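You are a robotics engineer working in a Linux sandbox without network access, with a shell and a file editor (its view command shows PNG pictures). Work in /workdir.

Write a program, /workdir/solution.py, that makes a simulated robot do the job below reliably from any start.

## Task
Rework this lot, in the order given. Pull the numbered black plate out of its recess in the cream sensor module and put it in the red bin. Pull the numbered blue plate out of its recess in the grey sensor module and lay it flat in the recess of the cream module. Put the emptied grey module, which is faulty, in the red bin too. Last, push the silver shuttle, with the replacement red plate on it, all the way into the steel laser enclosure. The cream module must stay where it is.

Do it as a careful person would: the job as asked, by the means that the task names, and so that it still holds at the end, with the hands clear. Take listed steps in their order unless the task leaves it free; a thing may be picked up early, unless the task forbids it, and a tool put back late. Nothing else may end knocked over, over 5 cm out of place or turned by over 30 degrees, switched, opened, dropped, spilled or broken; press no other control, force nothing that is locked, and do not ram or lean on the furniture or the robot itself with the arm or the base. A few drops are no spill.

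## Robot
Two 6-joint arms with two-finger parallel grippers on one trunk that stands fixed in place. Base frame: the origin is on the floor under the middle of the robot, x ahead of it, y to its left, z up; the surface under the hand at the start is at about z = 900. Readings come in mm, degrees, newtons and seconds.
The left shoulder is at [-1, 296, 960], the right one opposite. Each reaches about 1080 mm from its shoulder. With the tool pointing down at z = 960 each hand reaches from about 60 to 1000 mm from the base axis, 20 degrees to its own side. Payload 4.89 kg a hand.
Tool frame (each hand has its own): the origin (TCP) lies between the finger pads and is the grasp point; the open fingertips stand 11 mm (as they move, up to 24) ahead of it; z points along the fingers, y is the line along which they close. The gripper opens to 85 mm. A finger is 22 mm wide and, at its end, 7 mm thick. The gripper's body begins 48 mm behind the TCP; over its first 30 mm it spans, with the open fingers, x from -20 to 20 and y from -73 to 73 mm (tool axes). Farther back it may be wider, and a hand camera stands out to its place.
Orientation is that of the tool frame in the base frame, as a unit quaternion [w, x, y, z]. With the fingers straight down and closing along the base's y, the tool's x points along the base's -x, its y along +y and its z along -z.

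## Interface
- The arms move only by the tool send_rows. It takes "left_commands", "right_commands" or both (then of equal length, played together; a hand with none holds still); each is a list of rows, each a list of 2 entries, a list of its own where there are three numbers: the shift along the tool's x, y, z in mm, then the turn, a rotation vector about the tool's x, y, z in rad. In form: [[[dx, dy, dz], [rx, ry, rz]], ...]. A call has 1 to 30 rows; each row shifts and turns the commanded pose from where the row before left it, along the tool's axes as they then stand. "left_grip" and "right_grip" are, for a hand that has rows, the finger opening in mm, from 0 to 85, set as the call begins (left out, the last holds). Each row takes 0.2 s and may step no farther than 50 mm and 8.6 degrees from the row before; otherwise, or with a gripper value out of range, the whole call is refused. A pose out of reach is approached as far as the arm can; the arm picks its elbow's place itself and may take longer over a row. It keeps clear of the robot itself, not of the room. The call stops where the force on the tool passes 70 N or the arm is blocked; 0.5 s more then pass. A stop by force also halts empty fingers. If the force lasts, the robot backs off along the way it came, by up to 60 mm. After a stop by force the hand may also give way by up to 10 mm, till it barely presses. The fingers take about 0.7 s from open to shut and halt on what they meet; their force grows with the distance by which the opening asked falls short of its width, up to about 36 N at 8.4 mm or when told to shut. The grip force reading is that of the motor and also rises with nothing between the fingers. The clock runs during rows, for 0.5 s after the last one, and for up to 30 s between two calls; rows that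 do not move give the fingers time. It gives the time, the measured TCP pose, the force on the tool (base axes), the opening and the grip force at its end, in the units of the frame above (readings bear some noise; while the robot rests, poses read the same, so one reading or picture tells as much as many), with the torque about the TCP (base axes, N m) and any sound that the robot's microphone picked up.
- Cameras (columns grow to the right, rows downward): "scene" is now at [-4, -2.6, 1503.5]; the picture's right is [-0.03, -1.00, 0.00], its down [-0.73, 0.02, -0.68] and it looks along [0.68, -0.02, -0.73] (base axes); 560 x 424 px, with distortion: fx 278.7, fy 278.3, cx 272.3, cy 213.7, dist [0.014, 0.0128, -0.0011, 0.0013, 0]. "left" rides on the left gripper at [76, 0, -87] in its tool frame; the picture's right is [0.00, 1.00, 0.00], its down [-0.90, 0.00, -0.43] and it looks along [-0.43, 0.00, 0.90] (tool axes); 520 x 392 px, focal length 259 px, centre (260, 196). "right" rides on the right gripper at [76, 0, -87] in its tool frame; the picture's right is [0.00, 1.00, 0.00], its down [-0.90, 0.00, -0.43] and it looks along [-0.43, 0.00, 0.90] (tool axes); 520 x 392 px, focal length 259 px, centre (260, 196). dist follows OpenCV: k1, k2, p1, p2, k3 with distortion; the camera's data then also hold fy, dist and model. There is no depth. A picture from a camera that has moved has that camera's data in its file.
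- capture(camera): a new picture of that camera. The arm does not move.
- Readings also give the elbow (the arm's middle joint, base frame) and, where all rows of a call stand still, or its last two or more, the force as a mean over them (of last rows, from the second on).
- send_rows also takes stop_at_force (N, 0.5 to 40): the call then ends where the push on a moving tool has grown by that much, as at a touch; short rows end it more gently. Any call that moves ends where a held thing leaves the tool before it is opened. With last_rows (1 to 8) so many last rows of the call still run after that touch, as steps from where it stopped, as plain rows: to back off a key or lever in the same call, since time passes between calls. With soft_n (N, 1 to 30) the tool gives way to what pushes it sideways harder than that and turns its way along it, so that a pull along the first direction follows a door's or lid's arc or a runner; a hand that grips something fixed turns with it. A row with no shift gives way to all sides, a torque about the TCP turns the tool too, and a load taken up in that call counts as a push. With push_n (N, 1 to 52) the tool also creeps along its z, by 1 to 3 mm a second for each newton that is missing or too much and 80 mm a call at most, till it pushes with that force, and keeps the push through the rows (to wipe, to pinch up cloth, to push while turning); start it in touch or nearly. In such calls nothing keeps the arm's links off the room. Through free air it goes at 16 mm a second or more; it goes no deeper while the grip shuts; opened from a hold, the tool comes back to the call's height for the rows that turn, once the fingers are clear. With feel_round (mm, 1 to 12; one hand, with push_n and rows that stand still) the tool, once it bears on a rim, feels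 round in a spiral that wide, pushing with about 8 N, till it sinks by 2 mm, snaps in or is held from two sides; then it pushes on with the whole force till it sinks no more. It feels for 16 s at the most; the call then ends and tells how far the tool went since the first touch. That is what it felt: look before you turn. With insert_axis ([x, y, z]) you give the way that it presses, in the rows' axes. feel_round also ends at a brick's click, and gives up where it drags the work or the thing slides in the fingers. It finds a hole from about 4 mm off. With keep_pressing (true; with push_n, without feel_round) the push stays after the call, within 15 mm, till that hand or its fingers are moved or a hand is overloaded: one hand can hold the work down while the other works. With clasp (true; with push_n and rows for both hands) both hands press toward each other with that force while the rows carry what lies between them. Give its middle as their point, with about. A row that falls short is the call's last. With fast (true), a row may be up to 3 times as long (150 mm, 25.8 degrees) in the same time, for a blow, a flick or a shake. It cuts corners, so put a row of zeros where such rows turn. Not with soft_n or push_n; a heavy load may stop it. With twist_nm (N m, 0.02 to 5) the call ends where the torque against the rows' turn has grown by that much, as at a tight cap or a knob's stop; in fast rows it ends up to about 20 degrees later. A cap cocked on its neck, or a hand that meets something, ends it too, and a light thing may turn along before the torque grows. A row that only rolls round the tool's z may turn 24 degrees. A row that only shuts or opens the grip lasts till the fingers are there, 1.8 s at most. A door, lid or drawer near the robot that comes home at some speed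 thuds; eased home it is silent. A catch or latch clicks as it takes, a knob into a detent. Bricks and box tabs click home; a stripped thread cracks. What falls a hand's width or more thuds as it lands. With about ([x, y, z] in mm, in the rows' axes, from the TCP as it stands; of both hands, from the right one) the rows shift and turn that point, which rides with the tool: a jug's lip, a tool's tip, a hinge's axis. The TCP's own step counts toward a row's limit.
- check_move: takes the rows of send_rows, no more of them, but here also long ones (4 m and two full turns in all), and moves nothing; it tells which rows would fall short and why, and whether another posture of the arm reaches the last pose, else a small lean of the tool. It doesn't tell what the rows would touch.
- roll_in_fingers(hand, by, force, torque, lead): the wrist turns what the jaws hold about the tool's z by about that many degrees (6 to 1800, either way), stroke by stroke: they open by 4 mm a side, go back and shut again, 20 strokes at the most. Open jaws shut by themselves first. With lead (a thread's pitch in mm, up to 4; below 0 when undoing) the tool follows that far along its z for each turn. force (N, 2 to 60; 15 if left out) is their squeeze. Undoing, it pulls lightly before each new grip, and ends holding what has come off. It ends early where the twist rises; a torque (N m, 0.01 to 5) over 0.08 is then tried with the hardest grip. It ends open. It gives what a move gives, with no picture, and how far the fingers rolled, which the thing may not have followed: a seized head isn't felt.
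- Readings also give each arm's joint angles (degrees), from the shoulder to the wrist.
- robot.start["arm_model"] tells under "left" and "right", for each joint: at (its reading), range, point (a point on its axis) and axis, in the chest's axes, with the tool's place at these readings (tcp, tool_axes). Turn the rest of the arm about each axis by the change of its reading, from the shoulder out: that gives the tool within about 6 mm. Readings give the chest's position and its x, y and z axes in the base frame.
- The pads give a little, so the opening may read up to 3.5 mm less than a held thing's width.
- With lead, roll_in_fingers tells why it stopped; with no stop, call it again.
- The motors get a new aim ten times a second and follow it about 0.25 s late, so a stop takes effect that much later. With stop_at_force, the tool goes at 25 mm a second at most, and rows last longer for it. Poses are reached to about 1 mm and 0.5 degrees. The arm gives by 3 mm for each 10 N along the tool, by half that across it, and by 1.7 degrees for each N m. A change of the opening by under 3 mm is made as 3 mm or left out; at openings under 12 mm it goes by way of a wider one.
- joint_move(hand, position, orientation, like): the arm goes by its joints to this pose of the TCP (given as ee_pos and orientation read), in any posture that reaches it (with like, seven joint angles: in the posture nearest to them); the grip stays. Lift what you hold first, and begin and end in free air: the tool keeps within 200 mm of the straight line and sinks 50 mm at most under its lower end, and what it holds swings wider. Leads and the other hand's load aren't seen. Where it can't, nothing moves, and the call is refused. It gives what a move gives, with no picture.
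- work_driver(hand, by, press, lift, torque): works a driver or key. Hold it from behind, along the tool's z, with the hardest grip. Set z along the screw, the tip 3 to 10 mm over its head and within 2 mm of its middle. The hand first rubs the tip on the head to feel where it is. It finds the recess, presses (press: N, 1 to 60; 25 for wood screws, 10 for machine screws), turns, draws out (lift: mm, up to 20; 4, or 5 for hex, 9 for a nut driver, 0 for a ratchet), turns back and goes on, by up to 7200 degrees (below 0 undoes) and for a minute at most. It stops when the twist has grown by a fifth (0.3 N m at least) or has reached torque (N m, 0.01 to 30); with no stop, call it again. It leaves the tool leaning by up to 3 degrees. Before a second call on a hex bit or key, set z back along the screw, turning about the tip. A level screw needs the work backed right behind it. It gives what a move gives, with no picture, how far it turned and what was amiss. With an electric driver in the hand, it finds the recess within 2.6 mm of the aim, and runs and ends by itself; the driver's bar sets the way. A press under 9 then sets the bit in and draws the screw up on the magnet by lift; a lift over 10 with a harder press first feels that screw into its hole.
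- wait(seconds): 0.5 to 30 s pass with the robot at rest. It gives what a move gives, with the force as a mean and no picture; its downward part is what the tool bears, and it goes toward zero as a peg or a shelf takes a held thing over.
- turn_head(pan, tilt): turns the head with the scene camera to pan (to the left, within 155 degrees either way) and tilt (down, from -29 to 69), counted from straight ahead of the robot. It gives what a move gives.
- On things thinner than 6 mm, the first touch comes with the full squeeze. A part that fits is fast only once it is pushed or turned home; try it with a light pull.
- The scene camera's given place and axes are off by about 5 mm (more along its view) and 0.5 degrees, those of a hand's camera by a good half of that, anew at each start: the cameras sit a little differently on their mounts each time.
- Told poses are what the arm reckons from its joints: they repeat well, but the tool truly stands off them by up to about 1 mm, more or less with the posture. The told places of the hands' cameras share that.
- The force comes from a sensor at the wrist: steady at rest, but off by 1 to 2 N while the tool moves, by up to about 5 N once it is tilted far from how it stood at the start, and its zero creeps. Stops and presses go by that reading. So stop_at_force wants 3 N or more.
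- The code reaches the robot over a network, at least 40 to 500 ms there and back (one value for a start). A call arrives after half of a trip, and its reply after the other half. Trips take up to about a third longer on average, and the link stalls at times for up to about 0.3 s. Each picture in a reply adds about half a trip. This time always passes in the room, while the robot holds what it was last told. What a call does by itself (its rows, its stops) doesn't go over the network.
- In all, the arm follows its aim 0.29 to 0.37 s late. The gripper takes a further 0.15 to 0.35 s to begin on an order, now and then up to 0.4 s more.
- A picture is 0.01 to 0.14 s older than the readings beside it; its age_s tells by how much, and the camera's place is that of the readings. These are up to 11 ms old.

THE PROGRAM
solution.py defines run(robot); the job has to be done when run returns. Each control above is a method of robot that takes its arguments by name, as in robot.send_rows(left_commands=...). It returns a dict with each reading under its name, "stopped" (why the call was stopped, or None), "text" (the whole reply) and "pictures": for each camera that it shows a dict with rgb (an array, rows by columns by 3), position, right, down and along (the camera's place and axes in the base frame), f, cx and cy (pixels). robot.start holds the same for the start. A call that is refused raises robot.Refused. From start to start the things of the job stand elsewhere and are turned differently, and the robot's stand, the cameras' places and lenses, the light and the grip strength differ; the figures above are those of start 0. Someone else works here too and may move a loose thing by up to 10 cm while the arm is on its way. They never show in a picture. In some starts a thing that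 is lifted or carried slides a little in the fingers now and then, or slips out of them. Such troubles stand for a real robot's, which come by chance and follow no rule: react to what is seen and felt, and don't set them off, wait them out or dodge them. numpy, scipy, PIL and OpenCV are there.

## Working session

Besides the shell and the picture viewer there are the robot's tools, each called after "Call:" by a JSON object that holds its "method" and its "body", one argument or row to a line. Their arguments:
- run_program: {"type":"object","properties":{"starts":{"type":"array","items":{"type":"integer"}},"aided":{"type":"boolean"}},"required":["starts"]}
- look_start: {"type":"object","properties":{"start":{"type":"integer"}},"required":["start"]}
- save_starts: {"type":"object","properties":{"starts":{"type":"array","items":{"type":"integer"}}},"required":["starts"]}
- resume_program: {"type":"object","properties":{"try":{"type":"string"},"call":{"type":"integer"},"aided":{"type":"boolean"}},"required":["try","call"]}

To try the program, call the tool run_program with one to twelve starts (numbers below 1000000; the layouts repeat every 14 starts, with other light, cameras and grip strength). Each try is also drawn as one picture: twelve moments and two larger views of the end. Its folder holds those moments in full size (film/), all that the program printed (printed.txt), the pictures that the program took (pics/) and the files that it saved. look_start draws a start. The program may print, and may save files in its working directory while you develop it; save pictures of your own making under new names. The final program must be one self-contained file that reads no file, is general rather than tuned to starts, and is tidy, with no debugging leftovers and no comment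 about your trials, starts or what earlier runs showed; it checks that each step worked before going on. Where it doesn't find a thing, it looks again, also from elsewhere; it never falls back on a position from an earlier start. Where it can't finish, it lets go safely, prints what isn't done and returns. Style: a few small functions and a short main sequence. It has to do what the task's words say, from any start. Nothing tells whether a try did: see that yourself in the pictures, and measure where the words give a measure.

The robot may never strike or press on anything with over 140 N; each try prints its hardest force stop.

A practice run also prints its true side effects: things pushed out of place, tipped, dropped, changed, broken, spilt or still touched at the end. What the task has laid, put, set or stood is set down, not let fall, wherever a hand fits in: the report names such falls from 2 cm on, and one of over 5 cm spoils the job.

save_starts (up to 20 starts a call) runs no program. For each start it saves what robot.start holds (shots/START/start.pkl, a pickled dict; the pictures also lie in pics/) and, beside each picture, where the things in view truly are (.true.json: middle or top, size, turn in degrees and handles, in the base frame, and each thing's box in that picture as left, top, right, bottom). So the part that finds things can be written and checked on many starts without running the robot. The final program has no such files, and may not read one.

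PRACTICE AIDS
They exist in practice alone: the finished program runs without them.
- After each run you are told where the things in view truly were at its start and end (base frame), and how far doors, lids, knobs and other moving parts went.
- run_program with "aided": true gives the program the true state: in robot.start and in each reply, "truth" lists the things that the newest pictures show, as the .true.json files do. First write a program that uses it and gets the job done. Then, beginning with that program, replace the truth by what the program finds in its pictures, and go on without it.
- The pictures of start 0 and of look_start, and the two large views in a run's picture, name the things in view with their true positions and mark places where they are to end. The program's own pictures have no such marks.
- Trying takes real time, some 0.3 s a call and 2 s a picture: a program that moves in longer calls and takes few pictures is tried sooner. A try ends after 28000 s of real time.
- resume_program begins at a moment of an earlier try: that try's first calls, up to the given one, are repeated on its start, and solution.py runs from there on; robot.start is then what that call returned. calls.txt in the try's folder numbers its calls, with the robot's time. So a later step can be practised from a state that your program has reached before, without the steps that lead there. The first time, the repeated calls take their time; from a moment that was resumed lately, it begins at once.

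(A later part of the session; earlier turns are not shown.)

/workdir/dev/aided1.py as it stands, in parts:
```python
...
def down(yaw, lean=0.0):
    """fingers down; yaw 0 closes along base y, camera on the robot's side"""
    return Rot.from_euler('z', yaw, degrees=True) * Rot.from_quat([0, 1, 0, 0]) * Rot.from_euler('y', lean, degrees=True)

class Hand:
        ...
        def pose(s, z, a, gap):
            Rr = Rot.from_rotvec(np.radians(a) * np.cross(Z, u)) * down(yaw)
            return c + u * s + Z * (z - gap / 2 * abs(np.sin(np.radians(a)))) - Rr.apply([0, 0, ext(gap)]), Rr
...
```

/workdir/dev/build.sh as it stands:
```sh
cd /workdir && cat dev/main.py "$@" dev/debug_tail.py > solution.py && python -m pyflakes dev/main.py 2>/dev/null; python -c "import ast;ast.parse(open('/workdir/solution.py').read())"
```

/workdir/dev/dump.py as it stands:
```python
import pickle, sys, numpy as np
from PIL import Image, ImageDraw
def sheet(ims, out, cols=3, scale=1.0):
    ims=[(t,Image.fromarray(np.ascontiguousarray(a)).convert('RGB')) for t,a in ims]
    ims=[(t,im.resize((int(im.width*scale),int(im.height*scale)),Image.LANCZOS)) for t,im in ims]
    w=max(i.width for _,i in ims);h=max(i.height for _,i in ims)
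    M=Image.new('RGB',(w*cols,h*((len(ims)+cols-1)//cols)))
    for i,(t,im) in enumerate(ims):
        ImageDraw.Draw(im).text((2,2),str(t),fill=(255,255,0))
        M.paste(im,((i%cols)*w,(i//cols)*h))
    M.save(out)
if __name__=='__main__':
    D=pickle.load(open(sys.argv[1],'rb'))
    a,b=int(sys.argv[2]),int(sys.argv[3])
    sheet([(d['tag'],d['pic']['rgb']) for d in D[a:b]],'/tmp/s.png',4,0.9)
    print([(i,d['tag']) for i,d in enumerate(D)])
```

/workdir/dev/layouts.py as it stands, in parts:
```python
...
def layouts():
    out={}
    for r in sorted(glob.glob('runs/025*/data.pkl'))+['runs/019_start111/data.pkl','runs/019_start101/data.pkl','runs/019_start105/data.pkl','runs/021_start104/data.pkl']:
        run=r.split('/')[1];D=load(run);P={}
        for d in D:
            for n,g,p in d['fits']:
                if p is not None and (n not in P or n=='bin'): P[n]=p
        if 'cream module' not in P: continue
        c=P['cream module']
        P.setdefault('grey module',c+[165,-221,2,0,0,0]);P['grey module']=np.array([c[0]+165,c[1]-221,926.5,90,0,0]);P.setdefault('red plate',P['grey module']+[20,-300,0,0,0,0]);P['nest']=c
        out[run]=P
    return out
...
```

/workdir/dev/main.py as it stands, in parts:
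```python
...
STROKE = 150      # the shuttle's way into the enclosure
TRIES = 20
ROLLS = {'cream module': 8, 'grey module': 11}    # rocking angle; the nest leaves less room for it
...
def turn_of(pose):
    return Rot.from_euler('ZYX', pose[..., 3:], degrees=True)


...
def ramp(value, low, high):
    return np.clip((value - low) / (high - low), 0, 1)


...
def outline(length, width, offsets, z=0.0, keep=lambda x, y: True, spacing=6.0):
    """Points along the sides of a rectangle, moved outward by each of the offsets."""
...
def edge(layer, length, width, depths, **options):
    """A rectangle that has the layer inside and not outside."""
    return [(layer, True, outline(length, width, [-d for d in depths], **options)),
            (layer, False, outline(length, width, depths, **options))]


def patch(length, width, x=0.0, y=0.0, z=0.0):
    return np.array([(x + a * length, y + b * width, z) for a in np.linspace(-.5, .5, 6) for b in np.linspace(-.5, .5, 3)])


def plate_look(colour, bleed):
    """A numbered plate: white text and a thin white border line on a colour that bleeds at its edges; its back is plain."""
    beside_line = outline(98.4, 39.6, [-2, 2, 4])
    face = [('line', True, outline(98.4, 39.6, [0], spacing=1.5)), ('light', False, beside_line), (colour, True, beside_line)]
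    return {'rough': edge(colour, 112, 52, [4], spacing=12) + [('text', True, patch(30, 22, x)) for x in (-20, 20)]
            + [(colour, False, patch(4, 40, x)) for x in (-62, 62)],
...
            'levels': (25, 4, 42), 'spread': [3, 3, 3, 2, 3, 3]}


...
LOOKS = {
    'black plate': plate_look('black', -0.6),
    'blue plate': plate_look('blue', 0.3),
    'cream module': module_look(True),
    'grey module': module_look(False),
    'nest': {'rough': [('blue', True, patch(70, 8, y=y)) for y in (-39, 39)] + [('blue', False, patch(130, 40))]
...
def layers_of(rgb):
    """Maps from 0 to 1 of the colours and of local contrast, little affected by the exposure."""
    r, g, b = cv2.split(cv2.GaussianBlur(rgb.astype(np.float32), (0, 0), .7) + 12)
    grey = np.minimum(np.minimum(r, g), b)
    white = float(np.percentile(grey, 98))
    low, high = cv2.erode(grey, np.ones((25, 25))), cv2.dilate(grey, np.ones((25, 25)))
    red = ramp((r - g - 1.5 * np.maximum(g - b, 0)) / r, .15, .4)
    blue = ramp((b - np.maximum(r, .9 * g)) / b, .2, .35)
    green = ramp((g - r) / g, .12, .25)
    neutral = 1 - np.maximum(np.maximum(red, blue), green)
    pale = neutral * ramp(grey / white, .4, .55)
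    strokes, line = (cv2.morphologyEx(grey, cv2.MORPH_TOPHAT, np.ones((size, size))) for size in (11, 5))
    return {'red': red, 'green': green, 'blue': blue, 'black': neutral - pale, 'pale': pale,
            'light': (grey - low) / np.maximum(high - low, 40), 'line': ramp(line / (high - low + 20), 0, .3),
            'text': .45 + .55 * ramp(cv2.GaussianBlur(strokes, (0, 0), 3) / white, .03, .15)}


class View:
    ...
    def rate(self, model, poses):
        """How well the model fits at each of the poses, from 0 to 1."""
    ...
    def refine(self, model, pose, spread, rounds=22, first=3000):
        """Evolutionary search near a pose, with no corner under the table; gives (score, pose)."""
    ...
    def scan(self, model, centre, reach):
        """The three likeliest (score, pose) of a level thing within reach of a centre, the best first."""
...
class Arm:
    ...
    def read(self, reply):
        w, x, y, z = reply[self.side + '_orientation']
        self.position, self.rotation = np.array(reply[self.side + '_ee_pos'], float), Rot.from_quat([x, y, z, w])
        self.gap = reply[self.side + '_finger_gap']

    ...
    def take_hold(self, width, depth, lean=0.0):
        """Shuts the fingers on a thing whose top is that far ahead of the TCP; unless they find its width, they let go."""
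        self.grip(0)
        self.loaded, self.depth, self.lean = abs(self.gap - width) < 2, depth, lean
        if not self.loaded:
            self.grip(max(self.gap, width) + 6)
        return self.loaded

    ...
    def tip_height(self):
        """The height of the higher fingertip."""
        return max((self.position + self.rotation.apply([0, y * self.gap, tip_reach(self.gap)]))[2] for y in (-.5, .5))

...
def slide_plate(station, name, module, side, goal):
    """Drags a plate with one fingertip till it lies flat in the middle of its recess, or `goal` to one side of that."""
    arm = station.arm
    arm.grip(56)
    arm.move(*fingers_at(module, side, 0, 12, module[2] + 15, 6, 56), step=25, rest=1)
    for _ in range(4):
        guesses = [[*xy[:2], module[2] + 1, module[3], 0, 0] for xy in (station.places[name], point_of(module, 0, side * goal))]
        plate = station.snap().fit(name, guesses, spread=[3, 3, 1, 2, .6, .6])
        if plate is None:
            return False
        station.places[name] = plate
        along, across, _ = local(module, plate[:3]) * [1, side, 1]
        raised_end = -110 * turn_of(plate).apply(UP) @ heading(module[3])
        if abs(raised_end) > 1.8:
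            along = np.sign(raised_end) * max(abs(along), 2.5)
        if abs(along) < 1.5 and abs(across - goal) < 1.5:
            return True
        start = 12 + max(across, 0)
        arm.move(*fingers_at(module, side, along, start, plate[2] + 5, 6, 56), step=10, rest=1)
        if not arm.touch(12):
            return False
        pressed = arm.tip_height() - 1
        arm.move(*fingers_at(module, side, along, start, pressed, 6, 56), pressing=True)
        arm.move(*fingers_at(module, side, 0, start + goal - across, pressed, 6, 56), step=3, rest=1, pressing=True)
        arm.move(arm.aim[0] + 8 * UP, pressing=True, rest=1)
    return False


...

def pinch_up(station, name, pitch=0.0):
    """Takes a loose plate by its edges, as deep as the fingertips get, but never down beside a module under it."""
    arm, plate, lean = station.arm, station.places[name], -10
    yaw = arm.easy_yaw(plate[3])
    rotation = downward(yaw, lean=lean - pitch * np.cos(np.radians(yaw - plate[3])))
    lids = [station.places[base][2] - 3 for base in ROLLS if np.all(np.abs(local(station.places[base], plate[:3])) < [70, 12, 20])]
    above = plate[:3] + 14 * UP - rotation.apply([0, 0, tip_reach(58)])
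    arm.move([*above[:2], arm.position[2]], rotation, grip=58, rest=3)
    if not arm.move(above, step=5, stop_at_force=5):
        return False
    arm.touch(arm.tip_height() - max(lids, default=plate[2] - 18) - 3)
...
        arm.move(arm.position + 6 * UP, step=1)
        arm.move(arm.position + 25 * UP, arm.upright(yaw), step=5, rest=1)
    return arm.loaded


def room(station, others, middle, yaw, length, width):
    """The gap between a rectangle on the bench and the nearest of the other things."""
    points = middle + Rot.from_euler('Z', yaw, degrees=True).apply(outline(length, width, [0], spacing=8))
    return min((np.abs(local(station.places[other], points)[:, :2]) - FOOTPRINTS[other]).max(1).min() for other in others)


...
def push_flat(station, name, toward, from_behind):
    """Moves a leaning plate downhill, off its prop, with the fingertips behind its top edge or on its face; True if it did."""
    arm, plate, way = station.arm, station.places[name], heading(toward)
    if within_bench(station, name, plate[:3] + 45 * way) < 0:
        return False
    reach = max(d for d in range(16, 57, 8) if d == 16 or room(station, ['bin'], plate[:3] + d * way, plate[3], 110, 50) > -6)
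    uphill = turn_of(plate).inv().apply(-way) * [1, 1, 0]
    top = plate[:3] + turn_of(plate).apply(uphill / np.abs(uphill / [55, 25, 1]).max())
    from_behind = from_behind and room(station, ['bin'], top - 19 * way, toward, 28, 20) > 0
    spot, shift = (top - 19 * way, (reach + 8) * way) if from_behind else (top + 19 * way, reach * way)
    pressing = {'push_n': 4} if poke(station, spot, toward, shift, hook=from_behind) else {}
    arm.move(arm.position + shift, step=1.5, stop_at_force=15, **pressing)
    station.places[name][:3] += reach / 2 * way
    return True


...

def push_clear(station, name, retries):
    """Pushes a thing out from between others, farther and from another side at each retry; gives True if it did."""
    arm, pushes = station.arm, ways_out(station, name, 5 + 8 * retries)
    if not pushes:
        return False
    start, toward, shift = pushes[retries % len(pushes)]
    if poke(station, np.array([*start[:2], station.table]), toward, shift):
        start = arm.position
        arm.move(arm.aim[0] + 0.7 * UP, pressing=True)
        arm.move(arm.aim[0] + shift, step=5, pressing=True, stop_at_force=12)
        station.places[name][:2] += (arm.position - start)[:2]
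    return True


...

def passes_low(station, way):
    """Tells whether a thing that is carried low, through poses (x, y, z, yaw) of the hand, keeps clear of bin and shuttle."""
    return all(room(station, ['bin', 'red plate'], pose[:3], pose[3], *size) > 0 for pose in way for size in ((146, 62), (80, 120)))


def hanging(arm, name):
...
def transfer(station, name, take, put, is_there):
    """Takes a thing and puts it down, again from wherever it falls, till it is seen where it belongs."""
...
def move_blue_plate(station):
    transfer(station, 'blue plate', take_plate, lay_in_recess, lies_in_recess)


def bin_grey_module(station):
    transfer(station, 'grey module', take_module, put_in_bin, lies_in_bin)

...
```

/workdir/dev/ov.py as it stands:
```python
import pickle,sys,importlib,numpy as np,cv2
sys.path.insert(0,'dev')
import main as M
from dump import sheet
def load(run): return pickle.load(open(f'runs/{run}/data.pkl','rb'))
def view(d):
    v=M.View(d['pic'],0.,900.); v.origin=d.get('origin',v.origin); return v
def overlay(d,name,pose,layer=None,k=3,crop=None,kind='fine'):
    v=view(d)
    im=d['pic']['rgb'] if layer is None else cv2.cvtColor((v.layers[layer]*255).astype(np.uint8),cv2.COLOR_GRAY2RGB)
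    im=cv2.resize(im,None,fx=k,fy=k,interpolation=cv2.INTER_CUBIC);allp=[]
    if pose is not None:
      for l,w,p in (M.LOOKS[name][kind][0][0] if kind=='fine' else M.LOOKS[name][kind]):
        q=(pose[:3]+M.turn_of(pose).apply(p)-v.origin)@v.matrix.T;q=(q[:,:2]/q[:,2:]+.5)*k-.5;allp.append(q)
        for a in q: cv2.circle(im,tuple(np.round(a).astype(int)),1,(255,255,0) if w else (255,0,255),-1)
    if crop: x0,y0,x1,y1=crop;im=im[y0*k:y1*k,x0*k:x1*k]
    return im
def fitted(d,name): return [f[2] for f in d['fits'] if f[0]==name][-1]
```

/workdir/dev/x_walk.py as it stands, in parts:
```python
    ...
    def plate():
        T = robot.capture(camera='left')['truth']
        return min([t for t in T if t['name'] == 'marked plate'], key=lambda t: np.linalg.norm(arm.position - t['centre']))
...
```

```bash
cd /workdir && awk '$1>=636 && $1<=720' runs/040_start161/log.txt | grep -E "fit (blue|cream)" | sed 's/  */ /g' | cut -c1-150; python - <<'E'
import sys; sys.path.insert(0,'dev')
from ov import *
ims=[]
for run,n in (('040_start161',75),('040_start161',77),('040_start152',65)):
    d=load(run)[n]; v=view(d)
    ims.append(np.vstack([d['pic']['rgb'],cv2.cvtColor((v.layers['blue']*255).astype(np.uint8),cv2.COLOR_GRAY2RGB)]))
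cv2.imwrite('pics/v.png',np.hstack(ims)[:,:,::-1])
E
grep -E "fit blue" runs/040_start152/log.txt | tail -8 | sed 's/  */ /g' | cut -c1-150
```

```text
 647.7 #75 fit blue plate None score 0.74 0.30 
 647.7 #75 fit blue plate [475.5 300.2 922.0 -90.1 -3.9 0.3] score 0.74 0.57 0.56 0.48 err [ 0.5 -0.8 -2.5] yaw -0.1 tilt 180
 647.7 #75 fit cream module [476.8 300.1 925.1 -90.2 0.0 0.0] score 0.63 0.63 err [ 0.8 -0.9 0.6] yaw -0.2 tilt 0
 653.5 #76 fit blue plate [476.6 300.0 923.3 -90.4 -2.2 -0.2] score 0.84 0.84 0.27 0.27 err [ 1.6 -1.0 -1.2] yaw -0.4 tilt 180
 660.1 #77 fit blue plate [476.8 301.4 923.2 -90.4 -1.8 -0.8] score 0.82 0.82 0.30 0.30 err [ 1.8 -1.6 -1.3] yaw -0.4 tilt 180
 666.4 #78 fit blue plate [476.6 301.9 923.4 -90.4 -1.8 -0.9] score 0.82 0.82 0.29 0.29 err [ 1.6 -1.1 -1.1] yaw -0.4 tilt 180
 672.9 #79 fit blue plate [476.7 301.6 923.2 -90.4 -1.8 -0.3] score 0.82 0.81 0.29 0.29 err [ 1.7 -1.4 -1.3] yaw -0.4 tilt 180
 682.2 #80 fit blue plate None score 0.78 0.30 
 682.2 #80 fit blue plate [475.7 301.7 922.1 -90.1 -1.5 1.0] score 0.78 0.58 0.52 0.48 err [ 0.7 -1.3 -2.4] yaw -0.1 tilt 180
 682.2 #80 fit cream module [476.6 300.4 925.1 -90.1 0.0 0.0] score 0.61 0.61 err [ 0.6 -0.6 0.6] yaw -0.1 tilt 0
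 687.7 #81 fit blue plate [476.7 301.4 923.0 -90.4 -1.9 -0.9] score 0.85 0.85 0.29 0.29 err [ 1.7 -1.6 -1.5] yaw -0.4 tilt 180
 694.6 #82 fit blue plate [474.0 301.9 924.3 -90.6 -1.2 -0.6] score 0.75 0.75 0.13 0.13 err [ 1.0 -1.1 -0.2] yaw -0.6 tilt 180
 701.2 #83 fit blue plate [473.9 301.9 924.2 -90.3 -1.1 -0.6] score 0.75 0.75 0.13 0.13 err [ 0.9 -1.1 -0.3] yaw -0.3 tilt 180
 707.9 #84 fit blue plate None score 0.68 0.68 0.16 0.16 
 715.2 #86 fit blue plate None score 0.74 0.09 
 715.2 #86 fit blue plate [471.0 302.4 926.9 -90.1 1.8 0.6] score 0.74 0.57 0.56 0.51 err [-0.0 -0.6 2.4] yaw -0.1 tilt 180
 715.2 #86 fit cream module [476.6 300.8 925.1 -90.1 0.0 0.0] score 0.62 0.62 err [ 0.6 -0.2 0.6] yaw -0.1 tilt 0
 563.3 #65 fit blue plate None score 0.56 0.05 
 563.3 #65 fit blue plate None score 0.48 0.48 0.48 0.45 
 569.4 #67 fit blue plate None score 0.34 0.05 
 569.4 #67 fit blue plate None score 0.36 0.34 0.34 0.32 
 576.9 #69 fit blue plate None score 0.49 0.03 
 576.9 #69 fit blue plate None score 0.49 0.49 0.45 0.32 
 583.9 #71 fit blue plate None score 0.39 0.03 
 583.9 #71 fit blue plate None score 0.46 0.36 0.33 0.32 
```

View /workdir/pics/v.png

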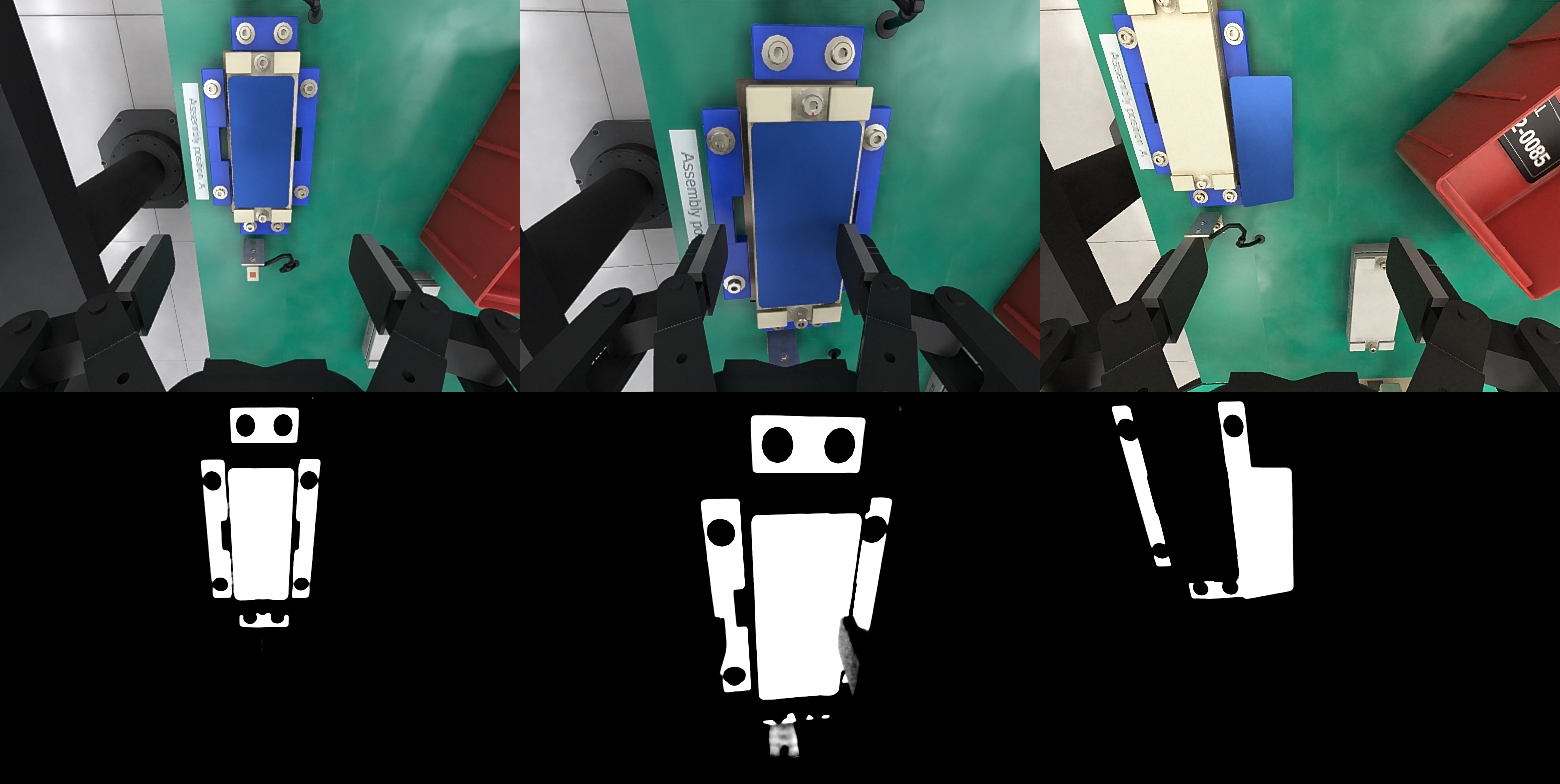

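```bash
cd /workdir && cat > /tmp/b.py <<'E'
import sys,glob; sys.path.insert(0,'dev')
from ov import *
def samp(d,v,pose,pts):
    q=(pose[:3]+M.turn_of(pose).apply(pts)-v.origin)@v.matrix.T;q=(q[:,:2]/q[:,2:]).round().astype(int)
    q=q[(q[:,0]>=0)&(q[:,0]<520)&(q[:,1]>=0)&(q[:,1]<392)]
    im=cv2.GaussianBlur(d['pic']['rgb'].astype(np.float32),(0,0),.7)+12
    c=im[q[:,1],q[:,0]][v.layers['blue'][q[:,1],q[:,0]]>.9]
    return c
for run in sorted(glob.glob('runs/025*')+glob.glob('runs/029*')+glob.glob('runs/040*')+glob.glob('runs/033*')):
    try: D=load(run.split('/')[1])
    except Exception: continue
    out={'blue plate':[],'cream module':[]}
    for d in D:
        for name,g,p in d['fits']:
            if p is None or name not in out or len(out[name])>=8: continue
            v=view(d)
            pts=M.outline(104,45,[0,-6,-12],spacing=3) if name=='blue plate' else np.vstack([M.patch(60,6,y=y,z=-12) for y in (-40,40)])
            out[name].append(samp(d,v,p,pts))
    s=''
    for k,c in out.items():
        if not c: continue
        c=np.vstack(c); f=(c[:,1]-c[:,0])/(c[:,2]-c[:,0])
        s+=f' {k[:5]} {np.median(c,0).round()} {np.percentile(f,[2,50,98]).round(2)}'
    print(run[-3:],s)
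E
python /tmp/b.py
```

```text
112  blue  [ 43.  66. 113.] [0.28 0.33 0.36] cream [ 70.  93. 187.] [0.17 0.2  0.22]
113  blue  [ 45.  74. 136.] [0.27 0.31 0.34] cream [ 66.  93. 198.] [0.18 0.2  0.22]
114  blue  [ 50.  80. 146.] [0.26 0.31 0.33] cream [ 77. 104. 220.] [0.18 0.2  0.21]
115  blue  [ 62.  99. 175.] [0.29 0.33 0.42] cream [ 79. 112. 238.] [0.2  0.21 0.23]
116  blue  [ 39.  65. 118.] [0.29 0.34 0.37] cream [ 64.  93. 197.] [0.2  0.22 0.24]
117  blue  [ 66. 102. 176.] [0.28 0.33 0.37] cream [ 86. 117. 233.] [0.19 0.21 0.22]
118  blue  [ 62.  97. 173.] [0.26 0.31 0.33] cream [ 87. 119. 247.] [0.18 0.2  0.22]
119  blue  [ 58.  89. 153.] [0.27 0.32 0.36] cream [ 74. 100. 206.] [0.18 0.2  0.22]
120  blue  [ 52.  82. 146.] [0.27 0.32 0.34] cream [ 76. 100. 201.] [0.18 0.2  0.21]
121  blue  [ 66.  99. 173.] [0.25 0.31 0.34] cream [ 95. 126. 250.] [0.17 0.2  0.22]
122  cream [ 74. 101. 214.] [0.17 0.19 0.2 ]
123  blue  [ 55.  85. 156.] [0.2  0.31 0.33] cream [ 80. 108. 216.] [0.16 0.19 0.26]
127  blue  [ 54.  89. 166.] [0.25 0.3  0.32] cream [ 72. 105. 232.] [0.18 0.2  0.21]
128  blue  [ 52.  83. 145.] [0.29 0.33 0.35] cream [ 77. 101. 206.] [0.19 0.21 0.22]
129  blue  [ 57.  88. 156.] [0.27 0.32 0.34] cream [ 79. 104. 217.] [0.16 0.2  0.22]
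130  blue  [ 67.  98. 167.] [0.26 0.32 0.35] cream [ 84. 109. 221.] [0.13 0.18 0.22]
134  blue  [ 53.  83. 150.] [0.25 0.31 0.34] cream [ 77.  93. 190.] [0.16 0.19 0.21]
135  cream [ 78. 111. 221.] [0.14 0.2  0.24]
139  blue  [ 58.  84. 141.] [0.25 0.32 0.34] cream [ 77. 101. 195.] [0.14 0.19 0.21]
152  blue  [ 61.  94. 162.] [0.29 0.33 0.35] cream [ 93. 118. 225.] [0.16 0.21 0.36]
154  blue  [ 53.  88. 159.] [0.29 0.33 0.35] cream [ 77. 106. 225.] [0.19 0.21 0.23]
161  blue  [ 56.  89. 160.] [0.25 0.31 0.33] cream [ 67.  99. 211.] [0.16 0.2  0.27]
162  blue  [ 60.  85. 143.] [0.2  0.3  0.35] cream [ 68.  87. 167.] [0.08 0.15 0.21]
163  blue  [ 56.  86. 154.] [0.22 0.31 0.33] cream [ 73. 102. 209.] [0.12 0.19 0.24]
167  cream [ 73.  94. 185.] [0.16 0.19 0.22]
```

```bash
cd /workdir && python - <<'E'
s=open('dev/main.py').read()
def rep(a,b):
    global s
    assert s.count(a)==1,(s.count(a),a)
    s=s.replace(a,b)
rep("def plate_look(colour, bleed):","def plate_look(colour, shade, bleed):")
rep('''"""A numbered plate: white text and a thin white border line on a colour that bleeds at its edges; its back is plain."""''',
'''"""A numbered plate: white text and a thin white border line on its colour; its back is a plain shade that bleeds out."""''')
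rep("edge(colour, 110 + 2 * bleed","edge(shade, 110 + 2 * bleed")
rep("plate_look('black', -0.6)","plate_look('black', 'black', -0.6)")
rep("plate_look('blue', 0.3)","plate_look('blue', 'azure', 0.3)")
rep("'blue': blue, 'black': neutral - pale, 'pale': pale,\n","'blue': blue, 'black': neutral - pale, 'pale': pale,\n            'azure': blue * ramp((g - r) / np.maximum(b - r, 1), .22, .27),\n")
rep('''        if abs(raised_end) > 1.8:
            along = np.sign(raised_end) * max(abs(along), 2.5)
''','''        if raised_end * np.sign(along) > 1.8 and abs(along) > 0.4:
            along = np.sign(along) * max(abs(along), 2.5)
''')
# a plate held askew hangs lower
rep('''    if arm.tip_height() < plate[2] + 4 and arm.take_hold(50, np.clip(arm.position[2] - plate[2], 8, 20), lean):''',
'''    droop = 55 * abs(np.sin(np.radians(plate[4] - pitch)))
    if arm.tip_height() < plate[2] + 4 and arm.take_hold(50, np.clip(arm.position[2] - plate[2], 8, 20) + droop, lean):''')
rep('''def passes_low(station, way):
    """Tells whether a thing that is carried low, through poses (x, y, z, yaw) of the hand, keeps clear of bin and shuttle."""
    return all(room(station, ['bin', 'red plate'], pose[:3], pose[3], *size) > 0 for pose in way for size in ((146, 62), (80, 120)))
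''','''def passes_low(station, way):
    """Tells whether a low carry through poses (x, y, z, yaw) is clear of bin and shuttle, or no tighter than at its ends."""
    gaps = [min(room(station, ['bin', 'red plate'], pose[:3], pose[3], *size) for size in ((146, 62), (80, 120))) for pose in way]
    return min(gaps) >= max(min(0, gaps[0], gaps[-1]), -20)
''')
open('dev/main.py','w').write(s)
E
cat > /tmp/b.py <<'E'
import sys,glob; sys.path.insert(0,'dev')
from ov import *
np.set_printoptions(precision=1,suppress=True)
for run,ns in (('040_start152',(60,63,65,67)),('040_start161',(72,75,76,77,80,82,84,86)),('034_start144',(16,27)),('033_start134',(69,70))):
    D=load(run)
    for n in ns:
        d=D[n]; v=view(d); fs=[f for f in d['fits'] if f[0]=='blue plate']
        if not fs: continue
        close=d['pos'][2]<1000
        s,p=max((v.refine(M.LOOKS['blue plate']['fine'][1][0],g,[3,3,1,2,.6,.6] if close else [3,3,3,2,3,3]) for g in fs[-1][1]),key=lambda x:x[0])
        t=min((t for t in d['truth'] if t['name']=='marked plate'),key=lambda t:np.linalg.norm(p[:3]-t['centre']))
        print(run,n,close,round(s,2),p,p[:3]-t['centre']-[0,0,1.5],t['tilt'])
E
python /tmp/b.py
```

```text
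040_start152 60 False 0.96 [565.2 190.4 900.5  70.9   0.5  -0. ] [-0.8 -0.6 -2. ] 180
040_start152 63 False 0.94 [529.1 213.6 912.8 -91.7   0.8 -22.8] [-0.9 -0.4  0.3] 158
040_start152 65 False 0.52 [535.4 214.  924.  -99.2   8.6 -28.4] [ 5.4  0.  11.5] 158
040_start152 67 False 0.26 [415.3 233.8 965.8  95.8 -60.   60. ] [-114.7   19.8   53.3] 158
040_start161 72 False 0.96 [570.  264.2 903.4  80.4  -0.1   0.3] [-0.  -0.8  0.9] 180
040_start161 75 False 0.94 [475.7 300.  922.4 -90.2  -2.1  -5.1] [ 0.7 -1.  -2.1] 180
040_start161 76 True 0.94 [476.5 300.6 924.5 -90.5  -1.1  -2.8] [ 1.5 -0.4 -0. ] 180
040_start161 77 True 0.89 [476.7 301.9 924.1 -90.3  -1.1  -1.7] [ 1.7 -1.1 -0.4] 180
040_start161 80 False 0.97 [475.5 301.7 921.8  89.8   1.9  -0.9] [ 0.5 -1.3 -2.7] 180
040_start161 82 True 0.86 [474.3 302.2 924.8 -90.3  -0.7  -0.8] [ 1.3 -0.8  0.3] 180
040_start161 84 True 0.87 [472.5 302.1 924.5 -90.2  -0.8  -0.1] [ 1.5 -0.9  0. ] 180
040_start161 86 False 0.93 [471.4 302.2 922.9 -90.2  -2.    0.5] [ 0.4 -0.8 -1.6] 180
034_start144 16 False 0.96 [653.9  56.7 904.5  87.   -0.6   1.5] [-0.1  0.7  2. ] 180
034_start144 27 False 0.96 [530.8 -18.9 904.8 -77.1   1.6   0.2] [0.8 1.1 2.3] 180
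033_start134 69 False 0.93 [424.8 251.7 922.  -90.1  -0.8 -10.1] [-0.2  0.7 -2.5] 180
033_start134 70 True 0.87 [425.1 250.7 923.2 -90.2  -0.9   0.4] [ 0.1 -0.3 -1.3] 180
```

```bash
cd /workdir && python - <<'E'
s=open('dev/main.py').read()
def rep(a,b):
    global s
    assert s.count(a)==1,(s.count(a),a)
    s=s.replace(a,b)
rep("def plate_look(colour, shade, bleed):","def plate_look(colour, bleed):")
rep('''"""A numbered plate: white text and a thin white border line on its colour; its back is a plain shade that bleeds out."""''',
'''"""A numbered plate: white text and a thin white border line on a colour that bleeds at its edges; its back is plain."""''')
rep("edge(shade, 110 + 2 * bleed","edge(colour, 110 + 2 * bleed")
rep("plate_look('black', 'black', -0.6)","plate_look('black', -0.6)")
rep("plate_look('blue', 'azure', 0.3)","plate_look('azure', 0.3)")
rep(".22, .27),",".21, .26),")
open('dev/main.py','w').write(s)
E
cat > /tmp/b.py <<'E'
import sys,glob; sys.path.insert(0,'dev')
from ov import *
np.set_printoptions(precision=2,suppress=True)
old,new=M.plate_look('blue',.3),M.LOOKS['blue plate']
for run in sorted(glob.glob('runs/025*')+glob.glob('runs/029*')+glob.glob('runs/040*')+glob.glob('runs/033*')+glob.glob('runs/034_start14[34]')):
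    D=load(run.split('/')[1]); r=[]
    for d in D:
        for name,g,p in d['fits']:
            if name=='blue plate' and p is not None and len(r)<12:
                v=view(d); a,b=(v.rate(m['fine'][0][0],p[None])[0] for m in (old,new))
                if a>.3: r.append((a,b))
    d=D[0]; v=view(d); t=[t for t in d['truth'] if t['name']=='marked plate' and t['centre'][0]>550]
    sv=''
    for m in (old,new):
        f=v.scan(m['rough'],[600,50,925],450); sv+=f' | {f[0][0]:.2f} {f[0][1][:2].round()} next {f[1][0]:.2f}'
    if r: r=np.array(r); print(run[-3:],r.min(0),(r[:,1]/r[:,0]).min().round(2),sv)
E
python /tmp/b.py
```

```text
112 [0.57 0.57] 0.99  | 0.80 [585. -21.] next 0.28 | 0.80 [585. -21.] next 0.30
113 [0.55 0.55] 0.99  | 0.83 [587.  23.] next 0.31 | 0.83 [587.  23.] next 0.26
114 [0.59 0.59] 0.99  | 0.84 [588.  26.] next 0.29 | 0.83 [588.  26.] next 0.27
115 [0.57 0.57] 1.0  | 0.83 [589.  26.] next 0.30 | 0.83 [589.  26.] next 0.25
116 [0.42 0.39] 0.87  | 0.84 [586.  29.] next 0.31 | 0.85 [585.  29.] next 0.25
117 [0.59 0.59] 1.0  | 0.82 [591. -19.] next 0.33 | 0.82 [591. -19.] next 0.36
118 [0.66 0.66] 0.99  | 0.85 [642. -22.] next 0.34 | 0.85 [642. -22.] next 0.27
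119 [0.5 0.5] 0.99  | 0.79 [641.  82.] next 0.32 | 0.77 [641.  82.] next 0.29
120 [0.59 0.59] 0.99  | 0.82 [585.  30.] next 0.35 | 0.82 [585.  30.] next 0.32
121 [0.6 0.6] 0.98  | 0.82 [596.  29.] next 0.31 | 0.79 [596.  29.] next 0.29
123 [0.36 0.29] 0.83  | 0.82 [588. -18.] next 0.28 | 0.83 [588. -19.] next 0.25
127 [0.51 0.51] 1.0  | 0.83 [587.  31.] next 0.35 | 0.82 [587.  31.] next 0.24
128 [0.47 0.47] 1.0  | 0.83 [587.  31.] next 0.28 | 0.82 [587.  31.] next 0.29
129 [0.57 0.57] 1.0  | 0.83 [593.  31.] next 0.30 | 0.83 [593.  31.] next 0.29
130 [0.56 0.56] 0.99  | 0.86 [589.  30.] next 0.30 | 0.76 [589.  31.] next 0.28
134 [0.35 0.34] 1.0  | 0.83 [587.  33.] next 0.34 | 0.83 [587.  32.] next 0.21
139 [0.6 0.6] 0.99  | 0.78 [641.  29.] next 0.31 | 0.66 [641.  29.] next 0.25
143 [0.36 0.35] 0.97  | 0.77 [589.  34.] next 0.29 | 0.72 [589.  34.] next 0.23
144 [0.42 0.42] 1.0  | 0.83 [586.  33.] next 0.31 | 0.82 [586.  33.] next 0.25
152 [0.6 0.6] 1.0  | 0.81 [638.  27.] next 0.31 | 0.81 [638.  27.] next 0.25
154 [0.44 0.44] 1.0  | 0.84 [591. -22.] next 0.36 | 0.84 [591. -22.] next 0.35
161 [0.51 0.51] 1.0  | 0.83 [640.  78.] next 0.27 | 0.82 [640.  78.] next 0.34
162 [0.43 0.38] 0.87  | 0.79 [587.  24.] next 0.29 | 0.53 [588.  21.] next 0.22
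163 [0.47 0.47] 0.99  | 0.85 [591.  30.] next 0.33 | 0.80 [592.  29.] next 0.24
```

```bash
cd /workdir && python - <<'E'
s=open('dev/main.py').read()
def rep(a,b):
    global s
    assert s.count(a)==1,(s.count(a),a)
    s=s.replace(a,b)
rep("def plate_look(colour, bleed):","def plate_look(colour, backs, bleed):")
rep("""            'fine': [(face, 0.35), (edge(colour, 110 + 2 * bleed, 50 + 2 * bleed, [.7, 2, 4]), 0.7)],
""","""            'fine': [(face, 0.35)] + [(edge(back, 110 + 2 * bleed, 50 + 2 * bleed, [.7, 2, 4]), 0.7) for back in backs],
""")
rep("plate_look('black', -0.6)","plate_look('black', ['black'], -0.6)")
rep("plate_look('azure', 0.3)","plate_look('blue', ['azure', 'blue'], 0.3)")
rep("""    station.places[name][:3] += reach / 2 * way
""","")
rep('''    """Maps from 0 to 1 of the colours and of local contrast, little affected by the exposure."""''','''    """Maps from 0 to 1 of colours and local contrast, little affected by exposure; azure is the plate's blue, not the nest's."""''')
rep('''    transfer(station, 'blue plate', take_plate, lay_in_recess, lies_in_recess)
''','''    transfer(station, 'blue plate', take_plate, lay_in_recess, lies_in_recess)
    face, _ = LOOKS['blue plate']['fine'][0]
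    if station.view.rate(face, station.places['blue plate'][None])[0] < 0.32:
        print('The blue plate seems to lie in the recess with its number down.')
''')
rep("TRIES = 20","TRIES = 30")
open('dev/main.py','w').write(s)
E
cp dev/main.py dev/main_v5.py; sh dev/build.sh dev/x_stress.py; S(){ python dev/short.py $1 | sed 's/ AT black/ K/; s/ AT blue / B/; s/ AT grey / G/; s/push_clear/push/; s/pinch_up/pinch/' | cut -c1-170; }; S 040_start154; S 040_start163
```

```text
## 040_start154
34 BIN 747,214,274
42 K #6 [425, 202, 924, 90] s0.68
61 K #10 [417, 203, 925, -90] s0.65 | h49.9 | foot 1.0 | DROP [609 245 1033]
103 K #16 [610, 246, 901, 7] s0.35 | h49.9 | foot 0.77 | DROP [633 241 1044]
136 K #20 [662, 208, 919, 94, 1, -52] s0.38 T43 | edge
167 K #23 [662, 208, 916, 94, 0, -43] s0.75 T43 | face
199 K #26 [656, 207, 902, 95] s0.53 | push
224 K #28 [666, 77, 901, 94] s0.58 | h49.9 | DROP [668 73 1045]
252 K #31 [672, 80, 901, -68] s0.52 | push
272 K #33 [680, 58, 901, -68] s0.53 | h49.9 | foot 0.74
312 K #36 [750, 216, 905, 5] s0.54 | lies_in_bin
322 B #39 [590, -19, 927, 90] s0.65
342 B #43 [582, -18, 927, -90] s0.69 | h49.6 | DROP [481 126 973]
373 B #46 [484, 123, 915, -86, 10, -6] s0.57 T8 | pitched | pinch=F
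391 B #48 [483, 122, 912, -86, 8, -4] s0.56 T8 | edge
414 B #51 [484, 122, 912, 94, -8, 4] s0.56 T8 | push
440 B #53 [491, 21, 903, 93] s0.57 | h49.9 | DROP [454 121 973]
471 B #56 [475, 122, 918, -84, 1, -39] s0.44 T38 | edge
506 B #59 [489, 124, 909, -96, -1, -16] s0.53 T16 | edge
537 B #62 [498, 124, 903, -100] s0.58 | push
559 B #64 [496, 114, 903, -100] s0.57 | push
579 BIN 751,216,275
582 B #66 [496, 114, 902, -100] s0.58 | h49.9 | DROP [483 128 973]
610 B #68 [490, 125, 909, -92, 0, -16] s0.54 T17 | edge
637 B #71 [501, 125, 903, -96] s0.56 | push
662 B #73 [514, 208, 903, -95] s0.58 | push
683 B #75 [517, 232, 903, -96] s0.59 | h49.9
717 B #78 [425, 202, 924, -90] s0.56 | lies_in_recess
730 G #81 [590, -19, 927, -90] s0.78 | h54.1 | take_module | DROP [650 2 984]
752 G #84 [651, 3, 928, -16] s0.74 | h54.1 | take_module | DROP [675 11 984]
772 G #87 [675, 12, 927, -15] s0.75 | h54.1 | take_module | foot 1.0
801 G #91 [750, 215, 934, -85] s0.76 | lies_in_bin
801 push_shuttle
801 withdraw
## 040_start163
33 BIN 632,259,347
37 K #5 [425, 251, 924, 90] s0.72
62 K #10 [418, 252, 925, -90] s0.71 | h50.0 | SLIP [424 251 960]
92 K #14 [422, 252, 925, -90] s0.66
118 K #19 [417, 252, 925, -90] s0.71 | h50.0 | DROP [427 255 973]
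152 K #23 [427, 255, 926, -92] s0.71
183 K #29 [418, 252, 925, -92] s0.69 | h50.0 | DROP [459 307 973]
225 K #34 [488, 312, 910, 81, 0, 20] s0.58 T19 | edge
248 K #36 [494, 311, 906, 87, 1, 10] s0.62 T10
265 BIN 673,260,347 | slide_bin
273 K #40 [494, 311, 907, 87, 1, 11] s0.61 T10 | face
304 K #43 [498, 310, 901, 90] s0.60 | push
333 K #45 [498, 119, 901, 90] s0.64 | push
356 K #47 [499, 66, 901, 90] s0.66 | h50.0 | DROP [579 112 974]
383 K #49 [573, 117, 926, -40, -24, -13] s0.38 T23 | edge
411 K #51 [564, 153, 901, 146] s0.62 | push
431 K #53 [526, 172, 901, 148] s0.67 | push
454 K #55 [518, 154, 903, 152] s0.59 | push
476 K #57 [514, 145, 902, 153] s0.61 | h50.0 | foot 0.93 | SLIP [671 256 1007]
510 K #61 [647, 260, 905, 72] s0.55 | lies_in_bin
517 B #63 [590, 30, 926, 90] s0.67
537 B #67 [583, 30, 926, -90] s0.70 | h49.5 | DROP [484 173 973]
567 B #70 [484, 176, 914, -85, 4, -20] s0.50 T18 | edge
597 B #73 [493, 176, 907, -90, 0, -11] s0.57 T11 | edge
624 B #76 [498, 176, 903, -92] s0.56 | h50.0 | DROP [453 221 973]
655 B #79 [486, 217, 911, 88, 0, 19] s0.50 T19 | edge
685 B #82 [497, 217, 903, 90] s0.59 | push
713 B #84 [496, 65, 902, 89] s0.63 | h50.0 | DROP [453 176 973]
745 B #87 [480, 176, 911, 88, 0, 21] s0.48 T21 | edge
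775 B #90 [496, 176, 903, 79] s0.58 | push
798 B #92 [493, 164, 902, 79] s0.55 | push
821 B #94 [494, 164, 902, 78] s0.56 | h50.0
855 B #97 [426, 252, 924, -90] s0.60 | lies_in_recess
873 G #101 [591, 31, 928, -90] s0.78 | h54.0 | take_module | DROP [596 102 984]
892 G #104 [596, 103, 928, -51] s0.77 | h54.0 | take_module | foot 1.0 | DROP [614 153 1044]
911 G #108 [614, 153, 928, -15] s0.69 | push
933 G #110 [696, 111, 928, -18] s0.73 | push
954 G #112 [690, 94, 928, -18] s0.74 | h54.0 | take_module | foot 1.0
979 G #116 [674, 259, 932, -12] s0.68 | lies_in_bin
979 push_shuttle
979 withdraw
```

```bash
cd /workdir && sh dev/build.sh
```

```text
(no output)
```

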